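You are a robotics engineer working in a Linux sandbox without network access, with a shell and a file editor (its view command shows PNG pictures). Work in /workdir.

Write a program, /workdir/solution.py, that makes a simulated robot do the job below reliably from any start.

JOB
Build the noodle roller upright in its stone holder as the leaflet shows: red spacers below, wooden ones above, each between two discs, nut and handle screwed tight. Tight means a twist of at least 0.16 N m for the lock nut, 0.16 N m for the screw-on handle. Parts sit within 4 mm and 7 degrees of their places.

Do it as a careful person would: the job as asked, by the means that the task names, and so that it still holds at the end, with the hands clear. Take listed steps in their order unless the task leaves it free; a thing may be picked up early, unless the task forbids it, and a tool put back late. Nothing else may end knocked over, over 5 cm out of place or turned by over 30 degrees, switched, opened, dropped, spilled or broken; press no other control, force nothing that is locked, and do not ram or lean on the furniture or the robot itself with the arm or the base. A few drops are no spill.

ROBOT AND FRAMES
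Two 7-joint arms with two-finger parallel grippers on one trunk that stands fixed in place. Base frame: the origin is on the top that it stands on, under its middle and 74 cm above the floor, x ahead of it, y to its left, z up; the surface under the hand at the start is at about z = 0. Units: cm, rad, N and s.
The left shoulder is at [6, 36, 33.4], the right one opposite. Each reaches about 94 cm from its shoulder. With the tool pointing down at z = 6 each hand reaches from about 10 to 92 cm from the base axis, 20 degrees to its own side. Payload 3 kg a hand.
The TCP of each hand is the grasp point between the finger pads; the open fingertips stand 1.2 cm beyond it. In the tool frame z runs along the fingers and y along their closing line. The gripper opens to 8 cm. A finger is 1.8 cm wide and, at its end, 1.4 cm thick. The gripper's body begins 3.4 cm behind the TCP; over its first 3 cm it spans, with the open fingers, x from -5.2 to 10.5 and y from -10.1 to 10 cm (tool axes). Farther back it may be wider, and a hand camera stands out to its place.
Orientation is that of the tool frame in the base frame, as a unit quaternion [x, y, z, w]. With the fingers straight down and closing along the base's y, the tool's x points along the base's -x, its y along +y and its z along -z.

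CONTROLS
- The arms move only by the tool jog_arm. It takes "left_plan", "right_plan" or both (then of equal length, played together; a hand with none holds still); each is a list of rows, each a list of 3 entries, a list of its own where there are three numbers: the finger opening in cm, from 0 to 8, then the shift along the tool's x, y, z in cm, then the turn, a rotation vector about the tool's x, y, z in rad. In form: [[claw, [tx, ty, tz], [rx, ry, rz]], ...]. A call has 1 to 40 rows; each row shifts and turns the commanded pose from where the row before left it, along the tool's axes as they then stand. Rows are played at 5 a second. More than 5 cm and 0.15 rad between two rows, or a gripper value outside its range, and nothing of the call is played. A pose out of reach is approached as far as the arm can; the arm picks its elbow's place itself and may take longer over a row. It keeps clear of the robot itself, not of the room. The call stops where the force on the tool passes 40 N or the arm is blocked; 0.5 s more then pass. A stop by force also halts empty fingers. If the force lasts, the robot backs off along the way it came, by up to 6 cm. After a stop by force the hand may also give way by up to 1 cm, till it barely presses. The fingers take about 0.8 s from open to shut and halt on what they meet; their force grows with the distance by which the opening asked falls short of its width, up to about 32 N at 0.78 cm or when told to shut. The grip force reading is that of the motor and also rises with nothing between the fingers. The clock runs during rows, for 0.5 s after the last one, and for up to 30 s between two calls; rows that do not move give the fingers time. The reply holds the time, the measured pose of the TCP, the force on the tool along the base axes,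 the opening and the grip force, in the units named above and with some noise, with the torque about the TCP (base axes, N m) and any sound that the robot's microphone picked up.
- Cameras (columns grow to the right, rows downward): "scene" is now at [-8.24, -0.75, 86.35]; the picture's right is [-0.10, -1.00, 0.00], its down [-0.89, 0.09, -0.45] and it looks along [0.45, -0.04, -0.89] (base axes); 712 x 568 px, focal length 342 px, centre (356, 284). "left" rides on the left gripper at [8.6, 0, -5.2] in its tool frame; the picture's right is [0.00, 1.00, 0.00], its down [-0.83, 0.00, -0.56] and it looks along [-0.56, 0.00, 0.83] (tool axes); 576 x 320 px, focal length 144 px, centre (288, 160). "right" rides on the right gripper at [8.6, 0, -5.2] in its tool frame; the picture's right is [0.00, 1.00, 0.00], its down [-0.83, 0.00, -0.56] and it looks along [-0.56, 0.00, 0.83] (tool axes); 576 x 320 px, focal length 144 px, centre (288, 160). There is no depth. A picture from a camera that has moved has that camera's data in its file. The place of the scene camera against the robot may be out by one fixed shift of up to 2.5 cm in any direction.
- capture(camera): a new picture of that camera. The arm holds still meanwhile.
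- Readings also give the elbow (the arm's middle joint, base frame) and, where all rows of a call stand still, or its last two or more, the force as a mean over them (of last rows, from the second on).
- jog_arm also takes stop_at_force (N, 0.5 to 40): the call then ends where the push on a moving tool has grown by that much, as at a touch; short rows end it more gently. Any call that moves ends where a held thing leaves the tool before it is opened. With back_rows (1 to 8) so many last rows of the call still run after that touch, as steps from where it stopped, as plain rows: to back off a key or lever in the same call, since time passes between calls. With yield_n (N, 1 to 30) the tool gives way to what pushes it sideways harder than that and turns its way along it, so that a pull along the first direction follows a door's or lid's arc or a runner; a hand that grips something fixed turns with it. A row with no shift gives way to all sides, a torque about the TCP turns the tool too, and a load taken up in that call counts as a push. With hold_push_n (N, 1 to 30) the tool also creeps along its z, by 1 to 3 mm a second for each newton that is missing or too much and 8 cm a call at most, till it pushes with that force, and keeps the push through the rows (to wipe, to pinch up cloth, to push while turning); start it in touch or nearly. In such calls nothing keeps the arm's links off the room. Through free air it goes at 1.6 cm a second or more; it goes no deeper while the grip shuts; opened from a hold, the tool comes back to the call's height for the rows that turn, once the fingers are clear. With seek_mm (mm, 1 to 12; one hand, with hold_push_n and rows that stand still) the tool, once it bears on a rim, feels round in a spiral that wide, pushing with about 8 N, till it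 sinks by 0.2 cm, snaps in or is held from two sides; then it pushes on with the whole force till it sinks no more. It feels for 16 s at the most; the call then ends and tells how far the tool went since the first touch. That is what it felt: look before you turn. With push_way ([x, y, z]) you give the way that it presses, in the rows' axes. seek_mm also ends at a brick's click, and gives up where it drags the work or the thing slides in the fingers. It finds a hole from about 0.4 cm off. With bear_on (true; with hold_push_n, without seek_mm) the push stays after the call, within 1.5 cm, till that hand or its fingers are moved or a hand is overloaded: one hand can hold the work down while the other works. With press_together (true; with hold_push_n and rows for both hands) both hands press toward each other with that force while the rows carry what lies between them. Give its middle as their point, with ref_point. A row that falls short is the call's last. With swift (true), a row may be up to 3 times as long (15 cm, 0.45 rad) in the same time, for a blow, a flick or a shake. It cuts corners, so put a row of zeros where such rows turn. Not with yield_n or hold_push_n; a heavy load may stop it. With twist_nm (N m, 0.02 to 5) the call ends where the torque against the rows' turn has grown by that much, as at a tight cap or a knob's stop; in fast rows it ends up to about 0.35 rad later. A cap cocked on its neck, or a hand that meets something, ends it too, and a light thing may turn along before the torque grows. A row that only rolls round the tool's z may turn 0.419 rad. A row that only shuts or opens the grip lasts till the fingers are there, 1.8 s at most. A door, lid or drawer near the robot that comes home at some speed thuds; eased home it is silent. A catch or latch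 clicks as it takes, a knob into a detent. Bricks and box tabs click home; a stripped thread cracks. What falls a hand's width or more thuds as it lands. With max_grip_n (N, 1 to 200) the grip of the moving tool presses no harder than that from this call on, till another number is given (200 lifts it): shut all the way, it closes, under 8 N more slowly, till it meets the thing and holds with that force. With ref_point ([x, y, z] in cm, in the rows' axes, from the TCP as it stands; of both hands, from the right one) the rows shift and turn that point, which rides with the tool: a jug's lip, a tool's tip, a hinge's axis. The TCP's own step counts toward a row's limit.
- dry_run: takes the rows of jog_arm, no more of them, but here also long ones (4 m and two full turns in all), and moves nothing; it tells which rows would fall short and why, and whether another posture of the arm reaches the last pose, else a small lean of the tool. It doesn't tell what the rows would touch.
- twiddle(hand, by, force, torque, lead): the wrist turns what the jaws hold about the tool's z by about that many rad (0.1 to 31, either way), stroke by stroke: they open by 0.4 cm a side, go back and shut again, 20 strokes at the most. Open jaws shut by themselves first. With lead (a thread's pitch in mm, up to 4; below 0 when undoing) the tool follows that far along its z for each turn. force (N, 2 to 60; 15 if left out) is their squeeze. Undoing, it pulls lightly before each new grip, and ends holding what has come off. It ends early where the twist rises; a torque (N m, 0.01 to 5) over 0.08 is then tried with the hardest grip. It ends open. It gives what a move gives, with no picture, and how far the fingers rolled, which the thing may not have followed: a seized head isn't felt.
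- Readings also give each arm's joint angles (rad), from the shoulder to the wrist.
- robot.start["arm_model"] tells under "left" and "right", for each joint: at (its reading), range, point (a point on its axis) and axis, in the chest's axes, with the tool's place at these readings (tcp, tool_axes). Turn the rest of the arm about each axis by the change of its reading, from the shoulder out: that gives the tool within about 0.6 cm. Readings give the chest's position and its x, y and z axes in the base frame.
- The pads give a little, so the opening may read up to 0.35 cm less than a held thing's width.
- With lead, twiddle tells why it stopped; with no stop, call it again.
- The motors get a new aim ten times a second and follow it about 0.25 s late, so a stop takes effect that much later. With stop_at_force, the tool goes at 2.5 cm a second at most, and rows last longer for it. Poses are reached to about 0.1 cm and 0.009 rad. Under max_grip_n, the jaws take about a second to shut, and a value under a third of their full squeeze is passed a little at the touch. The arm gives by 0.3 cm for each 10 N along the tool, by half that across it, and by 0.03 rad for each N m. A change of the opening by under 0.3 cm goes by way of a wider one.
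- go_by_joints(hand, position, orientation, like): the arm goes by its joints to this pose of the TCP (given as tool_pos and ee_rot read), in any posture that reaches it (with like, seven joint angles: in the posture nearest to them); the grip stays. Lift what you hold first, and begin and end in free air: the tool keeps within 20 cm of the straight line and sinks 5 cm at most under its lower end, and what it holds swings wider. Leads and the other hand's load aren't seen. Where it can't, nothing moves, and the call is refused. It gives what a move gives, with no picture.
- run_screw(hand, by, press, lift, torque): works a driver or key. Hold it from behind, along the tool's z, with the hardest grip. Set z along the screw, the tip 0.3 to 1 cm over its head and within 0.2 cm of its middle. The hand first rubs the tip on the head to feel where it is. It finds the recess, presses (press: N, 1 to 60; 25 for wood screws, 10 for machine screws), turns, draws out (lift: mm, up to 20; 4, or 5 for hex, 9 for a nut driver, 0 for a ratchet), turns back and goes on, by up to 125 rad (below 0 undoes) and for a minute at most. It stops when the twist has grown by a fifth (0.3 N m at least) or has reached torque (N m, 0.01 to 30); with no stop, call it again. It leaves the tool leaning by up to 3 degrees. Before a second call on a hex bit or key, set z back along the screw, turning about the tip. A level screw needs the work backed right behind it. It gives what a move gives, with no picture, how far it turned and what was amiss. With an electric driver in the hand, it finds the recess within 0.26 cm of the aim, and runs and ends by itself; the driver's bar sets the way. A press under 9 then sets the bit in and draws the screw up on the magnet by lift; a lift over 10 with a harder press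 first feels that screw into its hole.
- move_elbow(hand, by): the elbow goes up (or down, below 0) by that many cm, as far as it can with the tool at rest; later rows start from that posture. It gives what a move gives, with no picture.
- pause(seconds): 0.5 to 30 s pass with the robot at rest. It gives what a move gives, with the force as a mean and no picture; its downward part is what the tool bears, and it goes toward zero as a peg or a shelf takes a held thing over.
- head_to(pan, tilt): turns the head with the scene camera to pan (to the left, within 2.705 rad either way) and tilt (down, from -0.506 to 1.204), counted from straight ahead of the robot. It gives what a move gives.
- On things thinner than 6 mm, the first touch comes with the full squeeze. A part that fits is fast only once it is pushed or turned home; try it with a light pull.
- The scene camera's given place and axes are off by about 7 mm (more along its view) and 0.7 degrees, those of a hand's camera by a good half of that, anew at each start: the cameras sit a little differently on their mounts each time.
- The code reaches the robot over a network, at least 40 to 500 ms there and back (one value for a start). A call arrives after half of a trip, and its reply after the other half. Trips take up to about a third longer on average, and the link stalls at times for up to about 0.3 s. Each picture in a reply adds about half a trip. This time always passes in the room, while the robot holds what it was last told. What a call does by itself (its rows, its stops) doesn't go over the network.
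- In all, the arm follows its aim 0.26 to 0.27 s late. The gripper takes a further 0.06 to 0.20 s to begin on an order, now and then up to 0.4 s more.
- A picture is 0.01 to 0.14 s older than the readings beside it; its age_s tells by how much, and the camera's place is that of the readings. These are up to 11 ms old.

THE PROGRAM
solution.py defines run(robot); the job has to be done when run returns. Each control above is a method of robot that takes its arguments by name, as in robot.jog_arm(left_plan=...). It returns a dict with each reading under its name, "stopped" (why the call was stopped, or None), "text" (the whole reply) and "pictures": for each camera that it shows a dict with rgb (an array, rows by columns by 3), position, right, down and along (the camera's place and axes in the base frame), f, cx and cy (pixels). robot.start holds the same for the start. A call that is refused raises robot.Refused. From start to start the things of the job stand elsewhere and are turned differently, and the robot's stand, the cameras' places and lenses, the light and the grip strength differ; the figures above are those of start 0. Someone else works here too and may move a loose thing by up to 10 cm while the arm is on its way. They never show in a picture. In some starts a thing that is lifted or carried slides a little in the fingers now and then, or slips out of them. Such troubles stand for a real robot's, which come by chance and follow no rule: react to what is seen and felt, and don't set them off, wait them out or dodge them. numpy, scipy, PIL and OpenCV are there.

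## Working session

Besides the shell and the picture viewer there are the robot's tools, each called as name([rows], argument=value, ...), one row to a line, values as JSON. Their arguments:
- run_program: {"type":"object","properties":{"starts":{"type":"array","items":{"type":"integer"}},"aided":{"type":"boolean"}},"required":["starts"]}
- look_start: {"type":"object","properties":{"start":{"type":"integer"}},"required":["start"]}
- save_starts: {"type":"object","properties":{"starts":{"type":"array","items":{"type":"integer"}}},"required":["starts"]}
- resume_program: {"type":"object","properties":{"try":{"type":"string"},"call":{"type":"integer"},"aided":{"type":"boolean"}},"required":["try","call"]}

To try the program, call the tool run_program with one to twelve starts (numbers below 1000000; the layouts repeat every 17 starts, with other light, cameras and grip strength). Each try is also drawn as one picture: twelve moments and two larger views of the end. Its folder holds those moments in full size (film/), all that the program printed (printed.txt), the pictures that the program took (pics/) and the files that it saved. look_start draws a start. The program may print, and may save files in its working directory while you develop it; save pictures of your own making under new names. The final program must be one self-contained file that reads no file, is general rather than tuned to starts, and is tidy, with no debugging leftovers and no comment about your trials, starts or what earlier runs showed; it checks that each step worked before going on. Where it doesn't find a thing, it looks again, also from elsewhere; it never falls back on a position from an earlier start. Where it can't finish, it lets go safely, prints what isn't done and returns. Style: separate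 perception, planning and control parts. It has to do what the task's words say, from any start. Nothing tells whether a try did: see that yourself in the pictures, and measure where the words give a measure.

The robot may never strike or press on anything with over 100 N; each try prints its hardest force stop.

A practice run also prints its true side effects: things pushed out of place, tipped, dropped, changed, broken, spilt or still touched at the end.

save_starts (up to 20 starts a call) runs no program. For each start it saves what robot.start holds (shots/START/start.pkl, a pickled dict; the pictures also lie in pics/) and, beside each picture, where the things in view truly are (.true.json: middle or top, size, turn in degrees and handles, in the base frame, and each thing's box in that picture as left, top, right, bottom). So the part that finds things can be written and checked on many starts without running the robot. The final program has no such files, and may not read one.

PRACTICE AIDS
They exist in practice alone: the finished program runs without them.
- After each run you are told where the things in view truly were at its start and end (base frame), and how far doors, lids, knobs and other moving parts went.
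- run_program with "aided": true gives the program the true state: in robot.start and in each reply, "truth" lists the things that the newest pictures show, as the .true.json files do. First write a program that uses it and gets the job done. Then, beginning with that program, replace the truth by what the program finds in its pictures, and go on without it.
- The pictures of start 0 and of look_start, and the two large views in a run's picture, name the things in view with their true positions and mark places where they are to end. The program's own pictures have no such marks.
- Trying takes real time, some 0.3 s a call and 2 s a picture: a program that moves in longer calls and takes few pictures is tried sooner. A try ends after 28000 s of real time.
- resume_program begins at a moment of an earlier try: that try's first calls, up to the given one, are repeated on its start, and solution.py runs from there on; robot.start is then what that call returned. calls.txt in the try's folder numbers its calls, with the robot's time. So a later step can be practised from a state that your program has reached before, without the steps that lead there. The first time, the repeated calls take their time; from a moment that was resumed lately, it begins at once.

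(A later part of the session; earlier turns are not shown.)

```bash
cd /workdir && cat src/b_see.py
```

```text
# ======================================================================================
# Perception
# ======================================================================================

# The mix of red, green and blue in which each colour stands out; for greys, plain brightness.
TONES = {"red": (1, -0.5, -0.5), "green": (-0.8, 1, -0.2), "gold": (0.4, 0.6, -1), "wood": (0.7, 0.3, -0.8),
         "steel": (0.3, 0.4, 0.3), "stone": (0.3, 0.4, 0.3)}
GREYS = ("steel", "stone")
TABLE = np.mgrid[10:48:1.5, -45:40:1.5, 0:1].reshape(3, -1).T


def sample(image, pixels):
    """Values of an image between its pixels."""
    return ndimage.map_coordinates(image, np.moveaxis(pixels[..., ::-1], -1, 0), order=1, mode="nearest")


class Picture:
    """One picture of a hand's camera. `mount` is the camera's shift and turn against its stated
    place; it is shared by all pictures of that camera, so a better value improves them all."""
    COARSE = 4

    def __init__(self, shot, mount, balls):
        self.stated = Pose(np.array(shot["position"], float),
                           Rotation.from_matrix(np.array([shot["right"], shot["down"], shot["along"]]).T).as_matrix())
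        self.mount, self.focal, self.middle = mount, shot["f"], np.array([shot["cx"], shot["cy"]]) - 0.5
        self.size = np.array(shot["rgb"].shape[1::-1])
        self.robot_depth = self._depth_of(*balls)
        self.rgb = self._balanced(shot["rgb"].astype(np.float32))
        self.maps = {}

    def camera(self, mount=None):
        mount = self.mount if mount is None else mount
        return Pose(self.stated.to_base(mount[:3]), self.stated.R @ turn(mount[3:]))

    def project(self, points, mount=None):
        local = self.camera(mount).to_tool(points)
        return self.middle + self.focal * local[..., :2] / local[..., 2:].clip(0.5)

    def rays(self, pixels):
        flat = (pixels - self.middle) / self.focal
        return unit(np.concatenate([flat, np.ones_like(flat[..., :1])], -1)) @ self.camera().R.T

    def inside(self, pixels, border=2):
        return ((pixels >= border) & (pixels < self.size - 1 - border)).all(-1)

    def sees(self, points, wedges=()):
        """Whether points are in the picture and hidden neither by the robot nor by the leaflet."""
        camera, pixels = self.camera(), self.project(points)
        lines = points - camera.p
        cells = (np.clip(pixels, 0, self.size - 1) / self.COARSE).astype(int)
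        clear = np.linalg.norm(lines, axis=-1) < self.robot_depth[cells[..., 1], cells[..., 0]]
        for normals, offsets in wedges:
            slope = lines @ normals.T
            share = (offsets - normals @ camera.p) / np.where(slope == 0, 1e-9, slope)
            clear &= np.where(slope < 0, share, 0).max(-1) > np.where(slope >= 0, share, 1).min(-1).clip(None, 1)
        return clear & self.inside(pixels) & (lines @ camera.R[:, 2] > 1.5)

    def _depth_of(self, centres, radii):
        grid = np.stack(np.meshgrid(*(np.arange(0, n, self.COARSE) + self.COARSE / 2 for n in self.size)), -1)
        offsets = centres - self.camera().p
        outside = np.linalg.norm(offsets, axis=1) > radii + 1
        along = self.rays(grid) @ offsets[outside].T
        hit = (along > 0) & ((offsets[outside] ** 2).sum(1) - along ** 2 < radii[outside] ** 2)
        return np.where(hit, along, np.inf).min(-1)

    def _balanced(self, rgb):
        """The picture with the table turned neutral grey."""
        pixels = self.project(TABLE[self.sees(TABLE)]).round().astype(int)
        table = rgb[pixels[:, 1], pixels[:, 0]] if len(pixels) > 60 else rgb[::4, ::4].reshape(-1, 3)
        logs = np.log(table + 4)
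        return rgb / np.exp(np.median(logs - logs[:, 1:2], 0))

    def tone(self, colour):
        if ("tone", colour) not in self.maps:
            self.maps["tone", colour] = ndimage.gaussian_filter(self.rgb @ np.float32(TONES[colour]), 0.7)
        return self.maps["tone", colour]

    def edges(self):
        """Edge directions as doubled angles, with a length from 0 (flat) to 1 (sharp)."""
        if "edges" not in self.maps:
            down, right = np.gradient(self.tone("steel"))
            slope = right + 1j * down
            self.maps["edges"] = ndimage.gaussian_filter(slope ** 2 / (np.abs(slope) ** 2 + 12), 0.7)
        return self.maps["edges"]

    def mask(self, colour):
        """1 where the picture has this colour, else 0."""
        if ("mask", colour) not in self.maps:
            logs = np.log(ndimage.gaussian_filter(self.rgb, (0.6, 0.6, 0)) + 4)
            a, b = logs[..., 0] - logs[..., 1], logs[..., 1] - logs[..., 2]
            masks = {"red": a - 1.5 * b.clip(0) > 0.3, "green": (a < -0.2) & (b > 0),
                     "gold": (b > 0.42) & (b > 2.1 * a) & (a > -0.05),
                     "wood": (a > 0.04) & (a < 0.4) & (b > 0.12) & (b < 0.6) & (b > 1.1 * a) & (b < 3 * a)}
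            self.maps.update({("mask", name): mask.astype(np.float32) for name, mask in masks.items()})
        return self.maps["mask", colour]


def trace(corners, spacing):
    """Evenly spaced points on a closed convex curve and their outward normals."""
    hull = cv2.convexHull(corners.astype(np.float32))[:, 0].astype(float)
    steps = np.roll(hull, -1, 0) - hull
    lengths = np.linalg.norm(steps, axis=1).clip(1e-6)
    ends = np.cumsum(lengths)
    count = int(np.clip(ends[-1] / spacing, 12, 110))
    marks = (np.arange(count) + 0.5) * ends[-1] / count
    side = np.searchsorted(ends, marks)
    along = steps[side] / lengths[side, None]
    return hull[side] + along * (marks - ends[side] + lengths[side])[:, None], along[:, ::-1] * (1, -1)


def outline(picture, thing):
    """Pixels and normals of a thing's edges, and which of them belong to its silhouette."""
    kind = thing.kind
    curves = [trace(picture.project(np.vstack([thing.ring(*ring) for ring in kind.rings])), 1.2)]
    height = (picture.camera().p - thing.centre) @ thing.axis
    if abs(height) > kind.length / 2 + 1:
        faces = [trace(picture.project(thing.ring(np.sign(height) * kind.length / 2, r)), 1.2) for r in kind.face]
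        hull = curves[0][0].astype(np.float32)
        for pixels, normals in faces:
            depth = np.array([cv2.pointPolygonTest(hull, tuple(pixel), True) for pixel in pixels])
            curves.append((pixels[depth > 1.2], normals[depth > 1.2]))
    pixels, normals = (np.vstack(part) for part in zip(*curves))
    return pixels, normals, np.arange(len(pixels)) < len(curves[0][0])


@dataclass
class Sighting:
    """Where the middle of a thing lies in a picture; `weight` turns a pixel error into standard errors."""
    picture: Picture
    pixel: np.ndarray
    weight: np.ndarray
    support: float

    def error(self, centre, mount=None):
        return self.weight @ (self.picture.project(centre, mount) - self.pixel)


def edge_strength(picture, colour, pixels, normals, rim):
    """How sharp an edge crosses each normal, from 0 to 1; a coloured rim has to fall off outward."""
    def slope(image):
        return sample(image, pixels - 0.7 * normals) - sample(image, pixels + 0.7 * normals)

    strength = np.abs(slope(picture.tone("steel")))
    if colour not in GREYS:
        strength = np.where(rim, slope(picture.tone(colour)).clip(0), 0.5 * strength)
    return strength * picture.inside(pixels)


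def sight(picture, thing, reach, wedges=()):
    """Finds a thing's outline within `reach` cm of where it is expected; None if it is not there."""
    if not picture.sees(thing.centre, wedges):
        return None
    pixels, normals, rim = outline(picture, thing)
    scale = picture.focal / picture.camera().to_tool(thing.centre)[2]
    wave = 0.2 * scale if thing.kind is DISC else 0.0
    span = max(reach * scale, 1.5)
    steps = np.linspace(-span, span, min(2 * int(span) + 3, 45))
    shifts = np.stack(np.meshgrid(steps, steps), -1).reshape(-1, 2)
    strength = edge_strength(picture, thing.kind.colour, pixels + shifts[:, None], normals, rim)
    scores = (strength / (strength + 10)).mean(1).reshape(len(steps), -1)
    scores = ndimage.gaussian_filter(scores, 0.5 * wave / (steps[1] - steps[0]), mode="nearest").ravel()
    shift = shifts[np.argmax(scores * (1 - 0.15 * (shifts ** 2).sum(1) / span ** 2))]
    middle = picture.project(thing.centre)
    stretch = (normals[:, :, None] * (pixels - middle)[:, None]).reshape(-1, 4)
    design = np.column_stack([normals, rim, stretch])
    prior = np.r_[0.3, 0.3, 2.0, np.full(4, 60.0 if thing.kind is DISC else 1000.0)]
    fit = np.r_[shift, np.zeros(5)]
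    for width in (2.5, 1.8, 1.5):
        offsets = np.linspace(-1, 1, 25) * (width + 1.5 * wave)
        start = pixels + fit[:2] + (design[:, 2:] @ fit[2:])[:, None] * normals
        strength = edge_strength(picture, thing.kind.colour, start + offsets[:, None, None] * normals, normals, rim)
        peak = strength.max(0).clip(1e-3)
        crest = (strength - 0.7 * peak).clip(0) * (np.abs(offsets[:, None] - offsets[strength.argmax(0)]) < 1.2)
        found = offsets @ crest / crest.sum(0).clip(1e-6)
        trust = peak ** 2 / (peak ** 2 + 25) * (strength[[0, -1]].max(0) < 0.95 * peak)
        step = np.zeros(7)
        for _ in range(4):
            weights = trust / (1 + ((found - design @ step) / (0.6 + wave)) ** 2)
            normal = design.T @ (weights[:, None] * design) + np.diag(prior)
            step = np.linalg.solve(normal, design.T @ (weights * found) - prior * np.r_[0, 0, fit[2:]])
        fit += step
    information = np.linalg.inv(np.linalg.inv(normal)[:2, :2] * (0.8 + wave) ** 2 + 0.15 ** 2 * np.eye(2))
    return Sighting(picture, middle + fit[:2], np.linalg.cholesky(information).T, weights.mean())


def locate(thing, pictures, ways, wedges=(), support=0.35):
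    """Moves a thing to where the pictures show it; None if they do not.
    Each row of `ways` is a direction in which it may be off, as long as its likely error."""
    ways, found = np.array(ways, float), thing
    for reach in (2 * np.linalg.norm(ways, axis=1).max(), 0.25):
        sightings = [sight(picture, found, reach, wedges) for picture in pictures]
        sightings = [sighting for sighting in sightings if sighting and sighting.support > support]
        if not sightings:
            return None

        def errors(x):
            return np.concatenate([sighting.error(thing.centre + x @ ways) for sighting in sightings] + [x])

        found = thing.at(thing.centre + least_squares(errors, np.zeros(len(ways)), loss="soft_l1", f_scale=2).x @ ways)
    return found


def level(doubt):
    """The ways in which a thing at a known height may be off."""
    return doubt * np.array([EX, EY])


def calibrate(things, pictures, wedges=()):
    """Improves the cameras' mounts and the things' places until all pictures agree.
    The things stand at known heights, and the pictures look at them from several sides."""
    mounts = list({id(picture.mount): picture.mount for picture in pictures}.values())
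    spread = np.tile([0.25, 0.25, 0.5, 0.006, 0.006, 0.006], len(mounts))
    for reach in (1.0, 0.4):
        seen = [(k, [id(m) for m in mounts].index(id(picture.mount)), sight(picture, thing, reach, wedges))
                for picture in pictures for k, thing in enumerate(things)
                if picture.focal * thing.kind.radius / np.linalg.norm(thing.centre - picture.stated.p) > 4
                and picture.sees(thing.ring(thing.kind.length / 2, thing.kind.radius, 8), wedges).all()]
        seen = [entry for entry in seen if entry[2] and entry[2].support > 0.6]
        before = np.array([thing.centre for thing in things])

        def errors(x):
            trial, shifts = x[:len(spread)].reshape(-1, 6), x[len(spread):].reshape(-1, 2)
            centres = before + np.column_stack([shifts, np.zeros(len(shifts))])
            return np.concatenate([sighting.error(centres[k], trial[m]) for k, m, sighting in seen]
                                  + [x[:len(spread)] / spread, 0.3 * shifts.ravel()])

        x = least_squares(errors, np.r_[np.ravel(mounts), np.zeros(2 * len(things))], loss="soft_l1",
                          f_scale=1.5, x_scale=np.r_[spread, np.full(2 * len(things), 0.3)], max_nfev=15).x
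        for mount, better in zip(mounts, x[:len(spread)].reshape(-1, 6)):
            mount[:] = better
        for thing, shift in zip(things, x[len(spread):].reshape(-1, 2)):
            thing.centre = thing.centre + (*shift, 0)


def table_grid(height, step, around=None, radius=0.0):
    """Points at one height over the whole table, or within `radius` of a point."""
    if around is None:
        return np.mgrid[4:67:step, -66:48:step, height:height + 0.5].reshape(3, -1).T
    offsets = np.mgrid[-radius:radius + 1e-6:step, -radius:radius + 1e-6:step, 0:1].reshape(3, -1).T
    return offsets + (*around[:2], height)


def vote(pictures, centres, radius, wedges, score):
    """The mean of score(picture, centres) over the pictures that show each centre, near ones first."""
    total, weights = np.zeros(len(centres)), np.full(len(centres), 0.05)
    for picture in pictures:
        seen = picture.sees(centres, wedges)
        size = picture.focal * radius / np.linalg.norm(centres[seen] - picture.stated.p, axis=1)
        weight = ((size - 1.5) / 5).clip(0, 1)
        total[seen] += weight * score(picture, centres[seen])
        weights[seen] += weight
    return total / weights


def colour_score(kind, axis):
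    """Scores how well a patch of the kind's colour fills its silhouette and no more."""
    low, high = kind.rings[0][0], kind.rings[-1][0]
    angles = np.arange(12)[:, None, None] * np.pi / 6 + 0.1

    def score(picture, centres):
        rays = centres - picture.stated.p
        first = unit(np.cross(rays, axis + 1e-3 * EX))
        ways = np.cos(angles) * first + np.sin(angles) * unit(np.cross(rays, first))
        along = (ways @ axis)[..., None]
        middle = centres + (low + high) / 2 * axis
        rim = kind.radius * unit(ways - along * axis) + (high - low) / 2 * np.tanh(4 * along) * axis
        margin = 0.35 + 1.5 * np.linalg.norm(rays, axis=1, keepdims=True) / picture.focal
        mask = picture.mask(kind.colour)
        inner = sample(mask, picture.project(middle + np.array([0.8, 0.55])[:, None, None, None] * rim))
        return inner.mean((0, 1)) - 0.8 * sample(mask, picture.project(middle + rim + margin * ways)).mean(0)

    return score


def edge_score(*curves):
    """Scores how well edges run along some curves, each given as points from the centre."""
    def score(picture, centres):
        total = 0.0
        for curve in curves:
            pixels = picture.project(centres[:, None] + curve)
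            steps = np.diff(pixels, axis=1) @ (1, 1j)
            edges = sample(picture.edges(), (pixels[:, 1:] + pixels[:, :-1]) / 2)
            total -= (edges * np.exp(-2j * np.angle(steps))).real.mean(1) / len(curves)
        return total

    return score


def face_score(kind):
    """Scores the rings on the top face of an upright grey thing."""
    rings = [Thing(kind, np.zeros(3)).ring(kind.length / 2, radius, count)
             for radius, count in zip(kind.face, (12, 24))]
    return edge_score(*(np.vstack([ring, ring[:1]]) for ring in rings))


def best_apart(scores, centres, floor, apart, count):
    """Numbers of the best-scoring centres that lie apart from each other."""
    chosen, scores = [], scores.copy()
    while len(chosen) < count and len(scores) and scores.max() > floor:
        chosen.append(int(np.argmax(scores)))
        scores[np.linalg.norm((centres - centres[chosen[-1]])[:, :2], axis=1) < apart] = -1
    return chosen


def rest_poses(kind):
    """The heights and axes at which a loose part can rest."""
    if kind is DISC:
        return [(PEG_HEIGHT, UP), (kind.length / 2, UP)]
    lying = [(kind.radius, heading(angle)) for angle in np.arange(12) * np.pi / 12]
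    return lying if kind is GRIP else [(kind.length / 2, UP)] + lying


def clear_of(grid, taken):
    return grid[rod_distance(grid, [rod for thing in taken for rod in thing.rods()]) > 0.6]


def find_coloured(kind, pictures, wedges, count, taken=(), like=None):
    """Up to `count` parts of one kind, the clearest first, away from the things already taken.
    With `like`, only those that lie near that thing and rest as it does."""
    def coloured(picture, points):
        return sample(ndimage.maximum_filter(picture.mask(kind.colour), 3), picture.project(points))

    places, scores, things = {}, [], []
    for number, (height, axis) in enumerate(rest_poses(kind)):
        if like and (abs(height - like.centre[2]) > 0.5 or like.upright != (axis[2] > 0.7)):
            continue
        if height not in places:
            grid = table_grid(height, 0.35, like and like.centre, 3.0)
            places[height] = clear_of(grid[vote(pictures, grid, kind.radius, wedges, coloured) > 0.45], taken)
        unusual = 0.05 * (number > 0 and kind is not GRIP)
        votes = vote(pictures, places[height], kind.radius, wedges, colour_score(kind, axis)) - unusual
        for k in best_apart(votes, places[height], 0.4, 2.0, count + 3):
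            scores.append(votes[k])
            things.append(Thing(kind, places[height][k], axis))
    centres = np.array([thing.centre for thing in things])
    apart = max(1.8 * kind.radius, 0.7 * kind.length)
    return [things[k] for k in best_apart(np.array(scores), centres, 0.4, apart, count)]


def find_grey(kind, pictures, wedges, taken=(), around=None):
    """The holder or the nut, away from the things already taken; None if nothing looks like it."""
    grid = clear_of(table_grid(kind.length / 2, 0.3 if kind is NUT else 0.5, around, 3.0), taken)
    scores = vote(pictures, grid, kind.radius, wedges, face_score(kind))
    return Thing(kind, grid[np.argmax(scores)]) if len(grid) and scores.max() > 0.25 else None


def find_spindle(pictures, wedges, like=None):
    """The lying spindle: a green grip with a straight shaft leading from it."""
    best, found = 0.3, None
    for grip in find_coloured(GRIP, pictures, wedges, 2, like=like and like.piece(GRIP, GRIP_AT)):
        grip = locate(grip, pictures, level(0.4), wedges) or grip
        bearing = np.arctan2(grip.axis[1], grip.axis[0])
        for angle in bearing + np.add.outer([0, np.pi], np.radians(np.arange(-16, 16.1, 0.6))).ravel():
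            axis = unit(heading(angle) + SPINDLE_SLOPE * UP)
            spindle = Thing(SPINDLE, grip.centre - GRIP_AT * axis, axis)
            sides = [np.linspace(-7, 12, 20)[:, None] * axis + side * heading(angle + np.pi / 2)
                     for side in (-0.45, 0.45)]
            score = vote(pictures, spindle.centre[None], GRIP.radius, wedges, edge_score(*sides))[0]
            if score > best:
                best, found = score, spindle
    grip = found and locate(found.piece(GRIP, GRIP_AT), pictures, [0.8 * found.axis * (1, 1, 0)], wedges)
    return grip.piece(SPINDLE, -GRIP_AT) if grip else found


def find_leaflet(pictures):
    """The leaflet as a wedge, found by its pale foot on the dark table; None if that does not show."""
    def score(picture, feet):
        brightness = np.log(picture.tone("steel").clip(0) + 10)
        above, ahead = (feet[:, None] + line + band * way for way in (0.36 * back + UP, -back))
        contrast = sample(brightness, picture.project(above)) - sample(brightness, picture.project(ahead))
        seen = picture.sees(above) & picture.sees(ahead)
        return ((contrast / 0.4).clip(-1, 1) * seen) @ signs, seen @ np.abs(signs)

    places = np.r_[np.linspace(-0.49, 0.49, 22), -0.55, -0.52, 0.52, 0.55]
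    signs = np.where(np.abs(places) < 0.5, 1.0, -0.5)
    foot, yaw = np.array([52.0, -8.0, 0.0]), 0.0
    for band, step, span, turns in ((1.6, 1.0, 28, np.linspace(-0.4, 0.4, 21)), (0.9, 0.3, 1.8, np.linspace(-0.05, 0.05, 9))):
        grid, trials = table_grid(0.0, step, foot, span), []
        grid = grid[(grid[:, 0] > 36) & (grid[:, 0] < 66)]
        for angle in yaw + turns:
            back, line = heading(angle), LEAFLET_WIDTH * places[:, None] * heading(angle + np.pi / 2)
            total, seen = np.sum([score(picture, grid) for picture in pictures], 0)
            trials.append((total / (seen + 10), angle))
        top = max(scores.max() for scores, _ in trials)
        foot = np.vstack([grid[scores > top - 0.015] for scores, _ in trials]).mean(0)
        yaw = np.mean([angle for scores, angle in trials if scores.max() > top - 0.015])
    return leaflet_wedge(foot, yaw) if top > 0.35 else None


def find_near(thing, pictures, wedges, others):
    """A loose thing again, close to where it was; None if it is gone."""
    if thing.kind is SPINDLE:
        found = find_spindle(pictures, wedges, thing)
        along = found and (found.centre - thing.centre) @ found.axis
        return found and found.at(found.centre - along * (abs(along) < 2) * found.axis)
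    if thing.kind.colour in GREYS:
        rough = find_grey(thing.kind, pictures, wedges, others, thing.centre)
    else:
        rough = next(iter(find_coloured(thing.kind, pictures, wedges, 1, others, thing)), None)
    return rough and locate(rough, pictures, level(0.3), wedges)


def find_tip(tip, pictures, doubt):
    """The standing spindle's tip near where it was; None if it does not show."""
    thread = locate(Thing(THREAD, tip - THREAD.length / 2 * UP), pictures, level(doubt))
    return thread and thread.centre + THREAD.length / 2 * UP


def find_held(held, pose, picture):
    """A held part again, in tool axes; None if it does not show."""
    across = np.cross(pose.R[:, 1], pose.R @ held.axis)
    found = locate(held.carried(pose), [picture], [0.4 * across, 0.05 * pose.R[:, 1]])
    return found and found.carried(pose.inverse())


def share_coloured(picture, colours, points):
    """The share of the points that show one of the colours."""
    return np.max([sample(picture.mask(colour), picture.project(points)) for colour in colours], 0).mean()


@dataclass
class Layout:
    """Where things stand. `tip` is known once the spindle stands; `mounted` is what it carries."""
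    leaflet: tuple = None
    holder: Thing = None
    loose: list = field(default_factory=list)
    tip: np.ndarray = None
    mounted: list = field(default_factory=list)

    def wanted(self):
        """How many parts of each kind should lie about."""
        return Counter(STACK + [NUT, HANDLE] + [SPINDLE] * (self.tip is None)) - Counter(self.mounted)

    def missing(self):
        return self.wanted() - Counter(thing.kind for thing in self.loose)

    def stack_top(self):
        return COLLAR_TOP + sum(kind.length for kind in self.mounted)

    def wedges(self):
        """What may hide a loose part."""
        wedges = [self.leaflet, column(self.holder.centre, HOLDER.radius, HOLDER.length)]
        if self.tip is not None:
            wedges += [column(self.tip, DISC.radius + 0.4, self.stack_top() + WOOD.length)]
        return wedges

    def others(self, thing):
        return [other for other in self.loose if other is not thing]

    def survey(self, high, low=()):
        """Finds everything afresh in pictures from high up and, if there are any, from lower down."""
        pictures = [*high, *low]
        self.leaflet = find_leaflet(high) or self.leaflet
        holder = self.leaflet and find_grey(HOLDER, pictures, [self.leaflet])
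        if holder is None:
            return False
        holder = locate(holder, pictures, level(0.5), [self.leaflet]) or holder
        if self.tip is not None and np.linalg.norm(holder.centre - self.holder.centre) > 0.6:
            self.tip = self.tip + holder.centre - self.holder.centre
        self.holder, wanted = holder, self.wanted()
        wedges = self.wedges()
        found = [find_spindle(pictures, wedges)] if wanted[SPINDLE] else []
        for kind in (DISC, RED, WOOD, HANDLE):
            found += find_coloured(kind, pictures, wedges, wanted[kind], [holder, *filter(None, found)])
        if wanted[NUT]:
            found.append(find_grey(NUT, pictures, wedges, [holder, *filter(None, found)]))
        self.loose = [thing if thing.kind is SPINDLE else locate(thing, pictures, level(0.3), wedges) or thing
                      for thing in filter(None, found)]
        return True

    def disturbed(self, picture):
        """Whether the picture shows bare table where a coloured part should lie."""
        for thing in self.loose:
            body = thing.piece(GRIP, GRIP_AT) if thing.kind is SPINDLE else thing
            points = body.ring(0.2 * body.kind.length, 0.7 * body.kind.radius, 12)
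            size = picture.focal * body.kind.radius / np.linalg.norm(body.centre - picture.stated.p)
            if body.kind.colour not in GREYS and size > 4 and picture.sees(points, self.wedges()).all():
                if share_coloured(picture, ("red", "green", "gold", "wood"), points) < 0.1:
                    return True
        return False

    def shows_on_top(self, picture, kind):
        """Whether a part of this kind lies on top of the stack."""
        top = Thing(kind, np.r_[self.tip[:2], self.stack_top() + kind.length])
        points = top.ring(0.0, 1.9 if not self.mounted else 1.05, 24)
        near = (points - top.centre) @ (picture.stated.p - top.centre) > 0
        return share_coloured(picture, [kind.colour], points[near]) > 0.4
```

```bash
cd /workdir && cat src/c_plan.py
```

```text
# ======================================================================================
# Planning
# ======================================================================================

# Balls that enclose the links, as (link, x, y, z, radius) from the shoulder with all joints at 0.
LINK_BALLS = np.array(
    [(0, -3, 0, -27, 10.0), (0, 0, 0, -20, 7.0), (1, 0, 0, -12, 6.3), (1, 0, 0, -5, 6.3)]
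    + [(1, 0, y, 0, 6.3) for y in (-6.5, 0, 6.5)]
    + [(2, 0, 0, z, 6.3) for z in (8, 15)] + [(3, 1, 0, 22, 6.3)]
    + [(3, 8.25, y, 31.6, 6.3) for y in (-5, 0, 5)]
    + [(4, 3, 0, 38, 6.3), (4, 0, 0, 43, 6.2), (5, 0, 0, 49, 6.0)]
    + [(5, 0, s * y, z, r) for y, z, r in ((3, 55, 5), (7, 62, 4), (7, 70, 5.3)) for s in (-1, 1)]
    + [(6, 0, 0, 70, 5.4), (6, -8.8, 0, 66, 5.0), (6, -8.8, 0, 71, 5.0)]
    + [(7, -8.8, 0, 76, 4.9), (7, -8.8, 6, 77, 3.2)], float)
# Balls that enclose the gripper's body, its box and its camera, as (x, y, z, radius) in tool axes.
BODY_BALLS = np.array(
    [(0, y, -5.4, 2.25) for y in np.linspace(-8.2, 8.2, 9)]
    + [(0, y, -8.8, 2.9) for y in np.linspace(-7.6, 7.6, 5)]
    + [(-3.5, 0, -6.0, 2.7), (-3.5, 0, -7.5, 2.7), (9.6, 0, -6.6, 2.8), (5.5, 0, -8.4, 1.8)], float)
# The same for one finger, with y counted from its pad.
FINGER_BALLS = np.array([(-0.35, 0.7, 0.5, 0.72), (0.35, 0.7, 0.5, 0.72), (-0.35, 0.75, -0.4, 0.75),
                         (0.35, 0.75, -0.4, 0.75), (0, 1.45, -1.4, 1.1), (0, 1.8, -2.6, 1.2)])
# The room's fixed walls as wedges: the window ahead and the tall panel behind the left shoulder.
WALLS = [(np.array([-EX]), np.array([-73.0])), (np.array([EX, -EY]), np.array([-9.0, -53.0]))]
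ARM_FEET = [((3.0, 36.0), 11.0, 14.0), ((3.0, -36.0), 11.0, 14.0)]
NO_LOAD = np.zeros((0, 4))


def hand_balls(opening, load=NO_LOAD):
    """Balls of the gripper at this opening and of what it holds, in tool axes."""
    finger = FINGER_BALLS + (0, opening / 2, 0, 0)
    return np.vstack([BODY_BALLS, finger, finger * (1, -1, 1, 1), load])


def post_distance(points):
    """Distance to the post that carries the head: to its bracket, its foot or its pole."""
    bracket = np.linalg.norm((np.abs(points - (-3, 0, 6)) - (9.1, 2.8, 6)).clip(0), axis=-1)
    pole = rod_distance(points, [((-1, 0, 10), (-16, 0, 90), 3.2)])
    return np.min([bracket, drum_distance(points, (0, 0), 5.5, 3.0), pole], 0)


class Kinematics:
    """One arm as a chain of turning joints; every method works on many postures at once."""

    def __init__(self, start, side):
        model = start["arm_model"][side]
        chest, axes = np.array(start["chest position"]), np.array(start["chest axes"]).T
        self.low, self.high = np.array(model["range"]).T
        self._set_chain(np.array(model["point"]) @ axes.T + chest, unit(np.array(model["axis"]) @ axes.T),
                        axes @ model["tcp"] + chest, axes @ np.array(model["tool_axes"]).T)
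        tcp, tool_axes, points, joint_axes, _ = self.forward(-np.array([model["at"]]))
        self._set_chain(points[0], joint_axes[0], tcp[0], tool_axes[0])
        self.shoulder = self.points[0]

    def _set_chain(self, points, axes, tcp, tool_axes):
        self.points, self.axes, self.tcp = points, axes, tcp
        self.tool_axes = Rotation.from_matrix(tool_axes).as_matrix()
        self.cross = np.array([np.cross(np.eye(3), axis) for axis in axes])

    def forward(self, q):
        """TCP, tool axes, joint points, joint axes and each link's motion."""
        R, t = np.tile(np.eye(3), (len(q), 1, 1)), np.zeros((len(q), 3))
        points, axes, links = [], [], [(R, t)]
        for angle, point, axis, K in zip(q.T[:, :, None, None], self.points, self.axes, self.cross):
            points.append(R @ point + t)
            axes.append(R @ axis)
            R = R @ (np.eye(3) + np.sin(angle) * K + (1 - np.cos(angle)) * (K @ K))
            t = points[-1] - R @ point
            links.append((R, t))
        return R @ self.tcp + t, R @ self.tool_axes, np.stack(points, 1), np.stack(axes, 1), links

    def pose(self, q):
        p, R = self.forward(np.array([q]))[:2]
        return Pose(p[0], R[0])

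    def solve(self, p, R, q, steps=36):
        """Postures near the seeds `q` that reach the poses, eased away from the joints' ends."""
        q = np.array(q, float)
        for step in range(steps):
            tcp, tool_axes, points, axes, _ = self.forward(q)
            error = np.hstack([(p - tcp) / 30, turn_vector(R @ tool_axes.transpose(0, 2, 1))])
            Jt = np.concatenate([np.cross(axes, tcp[:, None] - points) / 30, axes], 2)
            J = Jt.transpose(0, 2, 1)
            ease = np.maximum(self.low + 0.45 - q, 0) - np.maximum(q - self.high + 0.45, 0)
            ease = ease[..., None] * (0.6 if step < steps - 6 else 0.0)
            move = (ease + Jt @ np.linalg.solve(J @ Jt + 4e-4 * np.eye(6), error[..., None] - J @ ease))[..., 0]
            move *= np.minimum(1, 0.5 / np.abs(move).max(1, keepdims=True).clip(1e-9))
            q = np.clip(q + move, self.low + 0.02, self.high - 0.02)
        return q, np.linalg.norm(error, axis=1) < 1.5e-3

    def slack(self, q):
        return np.minimum(q - self.low, self.high - q).min(-1)

    def balls(self, q, hand):
        """Centres (postures, balls, 3) and radii of the links' balls followed by the hand's."""
        tcp, tool_axes, _, _, links = self.forward(q)
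        centres = [links[int(link)][0] @ (self.shoulder + (x, y, z)) + links[int(link)][1]
                   for link, x, y, z, _ in LINK_BALLS]
        of_hand = hand[:, :3] @ tool_axes.transpose(0, 2, 1) + tcp[:, None]
        return np.concatenate([np.stack(centres, 1), of_hand], 1), np.r_[LINK_BALLS[:, 4], hand[:, 3]]


def ball_gap(centres, radii, other_centres, other_radii):
    """Smallest gap between two sets of balls, for each posture."""
    squared = ((centres ** 2).sum(-1)[..., None] + (other_centres ** 2).sum(-1)[..., None, :]
               - 2 * centres @ np.swapaxes(other_centres, -1, -2))
    return (np.sqrt(squared.clip(0)) - radii[:, None] - other_radii).min((-1, -2))


@dataclass
class Room:
    """What a hand must keep off: rods (end, end, radius), drums (centre, radius, top) and wedges."""
    rods: list = field(default_factory=list)
    drums: list = field(default_factory=list)
    wedges: list = field(default_factory=list)

    def distance(self, points):
        """Distance to the nearest thing, the table left out."""
        gap = rod_distance(points, self.rods)
        for measures in self.drums:
            gap = np.minimum(gap, drum_distance(points, *measures))
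        for normals, offsets in self.wedges + WALLS:
            gap = np.minimum(gap, (points @ normals.T - offsets).max(-1))
        return gap

    def hand_gap(self, poses, hand):
        """Clearance of the hand alone in each pose; only the fingertips may come near the table."""
        centres = np.array([pose.to_base(hand[:, :3]) for pose in poses])
        above = (centres[..., 2] - hand[:, 3])[:, :len(BODY_BALLS)]
        gap = np.minimum(self.distance(centres), post_distance(centres) - 0.5) - hand[:, 3]
        return np.minimum(gap.min(1), above.min(1))


def room_of(layout, skip=None, roller=True):
    """The room as the layout has it, if wished without one loose thing or without the roller in its holder.
    While nothing is known, all below the leaflet's ridge is kept off."""
    if layout.holder is None:
        return Room(wedges=[(np.array([UP, -EX]), np.array([LEAFLET_HEIGHT + 1, -35.0]))])
    room = Room(drums=[(layout.holder.centre, HOLDER.radius, HOLDER.length)] * roller, wedges=[layout.leaflet])
    for thing in layout.others(skip):
        if thing.upright:
            room.drums.append((thing.centre, thing.kind.radius, thing.centre[2] + thing.kind.length / 2))
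        else:
            room.rods += thing.rods()
    if roller and layout.tip is not None:
        room.drums += [(layout.tip, DISC.radius, min(layout.stack_top(), SEATS[NUT])),
                       (layout.tip, NUT.radius, max(layout.stack_top(), TIP_HEIGHT))]
    return room


@dataclass
class Move:
    """A pose to travel to, the poses that are then reached by jogging, and what speaks against them."""
    entry: Pose
    way: list = field(default_factory=list)
    cost: float = 0.0
    thing: Thing = None       # for a grasp, what it takes
    offset: float = 0.0       # and how far along it

    @property
    def goal(self):
        return self.way[-1] if self.way else self.entry


class Planner:
    """Postures and joint paths of one arm that keep clear of the room and of the robot itself."""
    LINK_MARGIN = 1.0

    def __init__(self, kinematics, room, hand, other_arm, random):
        self.kin, self.room, self.hand, self.other_arm, self.random = kinematics, room, hand, other_arm, random

    def gaps(self, q, links_only=False):
        """Clearance of each posture from the room and from the robot."""
        centres, radii = self.kin.balls(q, self.hand)
        link = np.r_[LINK_BALLS[:, 0], np.full(len(self.hand), 8)]
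        moving = link >= 2
        padded = (radii + self.LINK_MARGIN * (link < 8))[moving]
        from_room = np.minimum(self.room.distance(centres[:, moving]), centres[:, moving, 2]) - padded
        from_post = (post_distance(centres[:, moving]) - radii[moving]).min(1) + 1.0
        pairs = ((link >= 6, link <= 2, -1.0), (link == 5, link <= 1, -0.5), (link == 8, link == 5, 4.0))
        from_robot = np.min([ball_gap(centres[:, a], radii[a], centres[:, b], radii[b]) + more for a, b, more in pairs]
                            + [ball_gap(centres[:, moving], radii[moving], *self.other_arm), from_post], 0)
        return from_room[:, (link[moving] < 8) | (not links_only)].min(1), from_robot

    def postures(self, poses, near, tries=24):
        """Postures that reach the poses with the elbow up, and for each the number of its pose."""
        seeds = self.random.uniform(self.kin.low, self.kin.high, (len(poses), tries, 7))
        p = np.repeat([pose.p for pose in poses], tries, 0)
        R = np.repeat([pose.R for pose in poses], tries, 0)
        bearing = np.arctan2(*(p - self.kin.shoulder).T[1::-1]).reshape(-1, tries) * self.kin.axes[0, 2]
        seeds[..., 0] = bearing + self.random.normal(0, 0.6, bearing.shape)
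        seeds[..., 1:4] = self.random.normal((0.3, 0, 2.3), (0.4, 0.6, 0.4), bearing.shape + (3,))
        seeds[:, 0] = near
        q, reached = self.kin.solve(p, R, seeds.reshape(-1, 7))
        reached &= self.kin.forward(q)[2][:, 3, 2] > self.kin.shoulder[2] - 2
        return q[reached], np.repeat(np.arange(len(poses)), tries)[reached]

    def ranked(self, moves, now, wrist=None):
        """(move, posture at its entry), the best first; `wrist` is a wished angle of the last joint."""
        if not moves:
            return []
        moves = sorted(moves, key=lambda move: move.cost + self.random.uniform(0, 1.5))[:320]
        q, k = self.postures([move.entry for move in moves], now, int(np.clip(1500 / len(moves), 8, 40)))
        if not len(q):
            return []
        from_room, from_robot = self.gaps(q)
        ends, reached, links, slack = q, np.ones(len(q), bool), from_room, self.kin.slack(q)
        for stage in range(len(moves[0].way)):
            goals, before = [moves[i].way[stage] for i in k], ends
            ends, there = self.kin.solve(np.array([goal.p for goal in goals]), np.array([goal.R for goal in goals]), ends, 12)
            reached &= there & (np.abs(ends - before).max(1) < 0.8)
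            links, from_robot = np.minimum((links, from_robot), self.gaps(ends, links_only=True))
            slack = np.minimum(slack, self.kin.slack(ends))
        elbow_in = (1 - self.kin.forward(q)[2][:, 3, 1] / self.kin.shoulder[1]).clip(0)
        merit = (np.minimum(from_room, links + 2).clip(None, 4) / 4 + from_robot.clip(None, 7) / 4
                 + 4 * slack.clip(None, 0.4) - 0.12 * np.linalg.norm(q - now, axis=1) - 1.5 * elbow_in
                 - [moves[i].cost for i in k])
        if wrist is not None:
            merit -= np.abs(q[:, 6] - wrist)
        usable = reached & (from_room > 0.8) & (links > -0.5) & (from_robot > 1.5) & (slack > 0.06)
        order = [i for i in np.argsort(-merit) if usable[i]]
        fresh = [i for n, i in enumerate(order[:80])
                 if not any(k[j] == k[i] and np.abs(q[j] - q[i]).max() < 0.6 for j in order[:n])]
        return [(moves[k[i]], q[i]) for i in fresh]

    def _line(self, a, b):
        return np.linspace(a, b, int(np.abs(b - a).max() / 0.045) + 2)

    def _spare(self, q, ends, berth):
        """Clearance beyond what a path needs: `berth` in the open, less near its two ends."""
        from_room, from_robot = self.gaps(q)
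        away = np.linalg.norm(self.kin.forward(q)[0][:, None] - ends[0], axis=-1)
        need = np.minimum(berth, (ends[1] - 0.3 + 0.3 * (away - 3).clip(0)).min(1))
        return np.minimum(from_room - need, from_robot - min(2.5, ends[2].min() - 0.4))

    def _free(self, a, b, ends, berth):
        line = self._line(a, b)
        return all(self._spare(part, ends, berth).min() >= 0 for part in (line[2::5], line) if len(part))

    def _vias(self, a, b, ends, berth, count=110):
        """Clear postures scattered round the way from a to b, the shortest detours first."""
        share = self.random.choice([0.0, 0.25, 0.5, 0.75, 1.0], count)[:, None]
        seeds = a + share * (b - a) + self.random.normal(0, 0.12, (count, 7))
        p, R = self.kin.forward(seeds)[:2]
        lifted, _ = self.kin.solve(p + self.random.normal((0, 0, 10), (6, 6, 8), (count, 3)), R, seeds, 8)
        scattered = np.clip(seeds + self.random.normal(0, 0.4, (count, 7)), self.kin.low + 0.1, self.kin.high - 0.1)
        vias = np.vstack([lifted, scattered])
        vias = vias[(self._spare(vias, ends, berth) > 0.5) & (self.kin.slack(vias) > 0.08)]
        return vias[np.argsort(np.linalg.norm(vias - a, axis=1) + np.linalg.norm(vias - b, axis=1))]

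    def path(self, a, b, berth):
        """Postures after `a`, ending with `b`, joined by clear straight lines; None if none is found."""
        ends = (self.kin.forward(np.array([a, b]))[0], *self.gaps(np.array([a, b])))
        if self._free(a, b, ends, berth):
            return self._hops(a, b)
        from_a, to_b = [], []
        for via in self._vias(a, b, ends, berth)[:70]:
            first, second = self._free(a, via, ends, berth), self._free(via, b, ends, berth)
            if first and second:
                return self._hops(a, via) + self._hops(via, b)
            pairs = [(via, other) for other in to_b[:4] if first] + [(other, via) for other in from_a[:4] if second]
            for one, two in pairs:
                if self._free(one, two, ends, berth):
                    return self._hops(a, one) + self._hops(one, two) + self._hops(two, b)
            from_a += [via] * first
            to_b += [via] * second
        return None

    def _hops(self, a, b):
        """Cuts a joint line into pieces whose TCP stays as near to straight as go_by_joints asks."""
        tcp = self.kin.forward(self._line(a, b))[0]
        chord = tcp[-1] - tcp[0]
        along = np.clip((tcp - tcp[0]) @ chord / max(chord @ chord, 1e-6), 0, 1)
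        bow = np.linalg.norm(tcp - tcp[0] - along[:, None] * chord, axis=1).max()
        if bow < 15 and tcp[:, 2].min() > min(tcp[0, 2], tcp[-1, 2]) - 3.5:
            return [b]
        return self._hops(a, (a + b) / 2) + self._hops((a + b) / 2, b)


YAWS = np.arange(12) * np.pi / 6
HOVER = 7.0
DIP, LET_GO, WAY_OUT = 0.21, 0.6, 5.5     # of a hand that sets a part down on the stack
CAMERA, GAZE = np.array([8.6, 0, -5.2]), unit([-0.47, 0, 0.88])     # in tool axes
BALANCED = (-1.5, -2.6, 0.0, 1.0)         # places along the spindle at which it does not swing in the fingers
ANYWHERE = (4.0, 6.5, 9.0, 0.0, -3.6)
OPENINGS = {DISC: 6.8, SPINDLE: 3.5}
RESTS = {"left": ((42, 36, 33), -1.92), "right": ((42, -46, 33), 1.75)}


def opening_for(kind):
    return OPENINGS.get(kind, 4.8)


def load_of(held):
    """Balls round a held thing, in tool axes."""
    return np.array([(*point, radius) for start, end, radius in held.rods()
                     for point in np.linspace(start, end, int(np.linalg.norm(end - start) / 1.5) + 2)]
                    if held.kind is not DISC else [(*point, 0.6) for point in held.ring(0, 2.0, 10)])


def rest_moves(side):
    """Poses out of the other arm's way from which the camera overlooks the table."""
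    place, yaw = RESTS[side]
    poses = [(Pose(place + rise * UP, pointing_down(yaw + swing)), 4 * abs(swing) + 0.1 * rise)
             for swing in (0, -0.3, 0.3) for rise in (0, 5, 12)]
    return [Move(pose, cost=cost) for pose, cost in poses]


def view_moves(target, yaw, distance, room, lean=0.0):
    """Poses from which the camera sees a point from about that far, looking toward about `yaw`."""
    moves = []
    for swing in (0, -0.4, 0.4):
        R = pointing_down(yaw + swing, lean)
        for farther in (0, 4, 10, 22):
            for shift in (0 * EX, -5 * EX, 5 * EX, 6 * EY, -6 * EY):
                pose = Pose(target + shift - R @ (CAMERA + (distance + farther) * GAZE), R)
                moves.append(Move(pose, cost=abs(swing) + 0.1 * farther + 0.12 * np.linalg.norm(shift)))
    gaps = room.hand_gap([move.goal for move in moves], hand_balls(8.0))
    return [move for move, gap in zip(moves, gaps) if gap > 4.5]


def grips(thing, offsets):
    """The ways to grip a loose thing from above, as (tool axes, offset along the thing, cost).
    The camera of a hand that takes a lying thing is on the side of its upper end."""
    if thing.upright:
        leans = (0, -0.15, 0.15, -0.3, 0.3) if thing.kind is DISC and thing.centre[2] > 1 else (0, -0.12, 0.12)
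        offset = {HANDLE: 2.0, DISC: 0.5}.get(thing.kind, 0.0)
        return [(pointing_down(yaw, lean), offset, 5 * abs(lean)) for yaw in YAWS for lean in leans]
    yaw = np.arctan2(-thing.axis[1], -thing.axis[0])
    if thing.kind is SPINDLE:
        return [(pointing_down(yaw, lean), offset, 3 * abs(lean) + 0.2 * rank)
                for rank, offset in enumerate(offsets) for lean in (0, -0.15, 0.15, -0.3, 0.3)]
    offset, flips = (1.0, (0,)) if thing.kind is HANDLE else (0.0, (0, np.pi))
    return [(pointing_down(yaw + flip, lean), offset, 5 * abs(lean)) for lean in (0, -0.15, 0.15) for flip in flips]


def grasp_pose(thing, R, offset):
    """The pose for one of these grips, with the fingertips just clear of the table."""
    lowest = 1.38 + 0.7 * abs(R[2, 0])
    if thing.upright:
        return Pose(thing.centre - max(offset, (lowest - thing.centre[2]) / -R[2, 2]) * R[:, 2], R)
    point = thing.centre + offset * thing.axis
    return Pose(np.r_[point[:2], max(point[2] + 0.2, lowest)], R)


def seat_gap(layout, spindle, pose):
    """How far a hand that takes the spindle in this pose will be from the holder when it is in."""
    floor = np.r_[layout.holder.centre[:2], BORE_FLOOR]
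    seated = upright_moves(spindle.carried(pose.inverse()), floor, 0.0, 0.0)[0].goal
    return Room(drums=[(floor, HOLDER.radius, HOLDER.length)]).hand_gap([seated], hand_balls(1.0))[0]


def grasp_moves(layout, kind, offsets=BALANCED):
    """Ways to take one of the loose parts of a kind; the spindle at one of the `offsets`."""
    moves, hand, whole_room = [], hand_balls(opening_for(kind)), room_of(layout)
    for thing in (thing for thing in layout.loose if thing.kind is kind):
        options, room = grips(thing, offsets), room_of(layout, thing)
        poses = [grasp_pose(thing, R, offset) for R, offset, _ in options]
        gaps = np.min([room.hand_gap([pose.moved(rise * UP) for pose in poses], hand) for rise in (0, 2, 4)], 0)
        if kind is SPINDLE and offsets is BALANCED:
            gaps = np.minimum(gaps, [seat_gap(layout, thing, pose) for pose in poses]) - 0.6
        for rise, least, extra in ((HOVER, 3.0, 0.0), (2 * HOVER, 1.5, 0.6), (HOVER, 0.5, 2.0)):
            aloft = whole_room.hand_gap([pose.moved(rise * UP) for pose in poses], hand)
            moves += [Move(pose.moved(rise * UP), [pose], cost + extra + 3 * max(1.2 - gap, 0), thing, offset)
                      for pose, (_, offset, cost), gap, above in zip(poses, options, gaps, aloft)
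                      if gap > -0.1 and above > least]
    return moves


def pulling_moves(layout):
    """Ways to draw the lying spindle over the table to where there is room to lift it."""
    spindle = next(thing for thing in layout.loose if thing.kind is SPINDLE)
    room, places = room_of(layout, spindle), []
    room.drums += ARM_FEET
    balls, shares = load_of(spindle), np.linspace(0, 1, 7)
    for shift in (length * heading(yaw) for length in (3, 6, 9, 13) for yaw in YAWS):
        swept = balls[:, :3] + shares[:, None, None] * shift
        gaps = (np.minimum(room.distance(swept), post_distance(swept)) - balls[:, 3]).min(1)
        there = replace(layout, loose=layout.others(spindle) + [spindle.at(spindle.centre + shift)])
        if gaps.min() > min(gaps[0] - 0.1, 2.0) and swept[-1, :, 0].min() > 8:
            costs = [move.cost for move in grasp_moves(there, SPINDLE)]
            places += [(np.mean(sorted(costs)[:4]) + 0.08 * np.linalg.norm(shift), shift)] if costs else []
    moves = [replace(move, way=[move.goal, move.goal.moved(shift)], cost=move.cost + cost)
             for cost, shift in sorted(places, key=lambda place: place[0])[:6]
             for move in grasp_moves(layout, SPINDLE, ANYWHERE)]
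    hand = hand_balls(opening_for(SPINDLE))
    return [move for move in moves if room.hand_gap(
        [move.way[0].moved(share * (move.goal.p - move.way[0].p)) for share in shares[1:]], hand).min() > 0.5]


def upright_moves(held, foot, rise, sink):
    """Poses that hold a thing upright with its foot `rise` above a point, to be lowered to `sink` below it."""
    level_tool = abs(held.axis[0]) > 0.7
    R = pointing_sideways(0.0, 0.0) if level_tool else pointing_down(0.0)
    R = turn_onto(R @ held.axis, UP) @ R
    poses = [Pose(foot - turn(yaw * UP) @ R @ held.foot, turn(yaw * UP) @ R) for yaw in np.arange(24) * np.pi / 12]
    return [Move(pose.moved((rise + more) * UP), [pose.moved(-sink * UP)], 0.3 * more) for pose in poses for more in (0, 3)]


def swing_poses(pose, centre, stages):
    """Poses that swing a hand round the part it holds on the spindle until it lies nearly level."""
    angle = np.pi / 2 - DIP - np.arctan2(pose.R[2, 0], -pose.R[2, 2])
    return [pose.turned(share * angle * pose.R[:, 1], centre) for share in np.linspace(0, 1, stages + 1)[1:]]


def lowering_moves(layout, held, moves):
    """Adds to the moves that put a part over the tip the swing, the way down to its seat and the way out."""
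    longer = []
    for move in moves:
        centre = move.goal.to_base(held.centre)
        swing = swing_poses(move.goal, centre, 5)
        drop = centre[2] - layout.stack_top() - held.kind.length / 2 - LET_GO
        down = [swing[-1].moved(-share * drop * UP) for share in (0.33, 0.67, 1.0)]
        out = down[-1].moved(-WAY_OUT * unit(down[-1].R[:, 2] * (1, 1, 0)) + 0.5 * WAY_OUT * UP)
        longer.append(Move(move.entry, move.way + swing + down + [out], move.cost))
    around, hand = room_of(layout, roller=False), hand_balls(opening_for(held.kind))
    gaps = [around.hand_gap(move.way[-5:], hand).min() for move in longer]
    return [Move(move.entry, move.way, move.cost + max(3 - gap, 0)) for move, gap in zip(longer, gaps) if gap > 0.3]


def clear_moves(moves, room, hand, least):
    """The moves at whose goals the hand keeps off the room, the tight ones made dearer."""
    gaps = room.hand_gap([move.goal for move in moves], hand)
    return [Move(move.entry, move.way, move.cost + max(least + 2.5 - gap, 0))
            for move, gap in zip(moves, gaps) if gap > least]


def steadying_moves(layout):
    """Ways to take the standing spindle's grip between the holder and the first disc."""
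    moves = []
    for bearing in np.radians(np.arange(-10, 141, 10)):
        R = pointing_sideways(bearing, np.radians(15))
        pose = Pose(np.r_[layout.tip[:2], 7.1] - 0.85 * R[:, 2], R)
        moves += [Move(pose.moved(-back * heading(bearing)), [pose], 0.8 * abs(bearing - 1.5) + 0.1 * back) for back in (6, 9)]
    return clear_moves(moves, room_of(layout, roller=False), hand_balls(5.0), -0.5)
```

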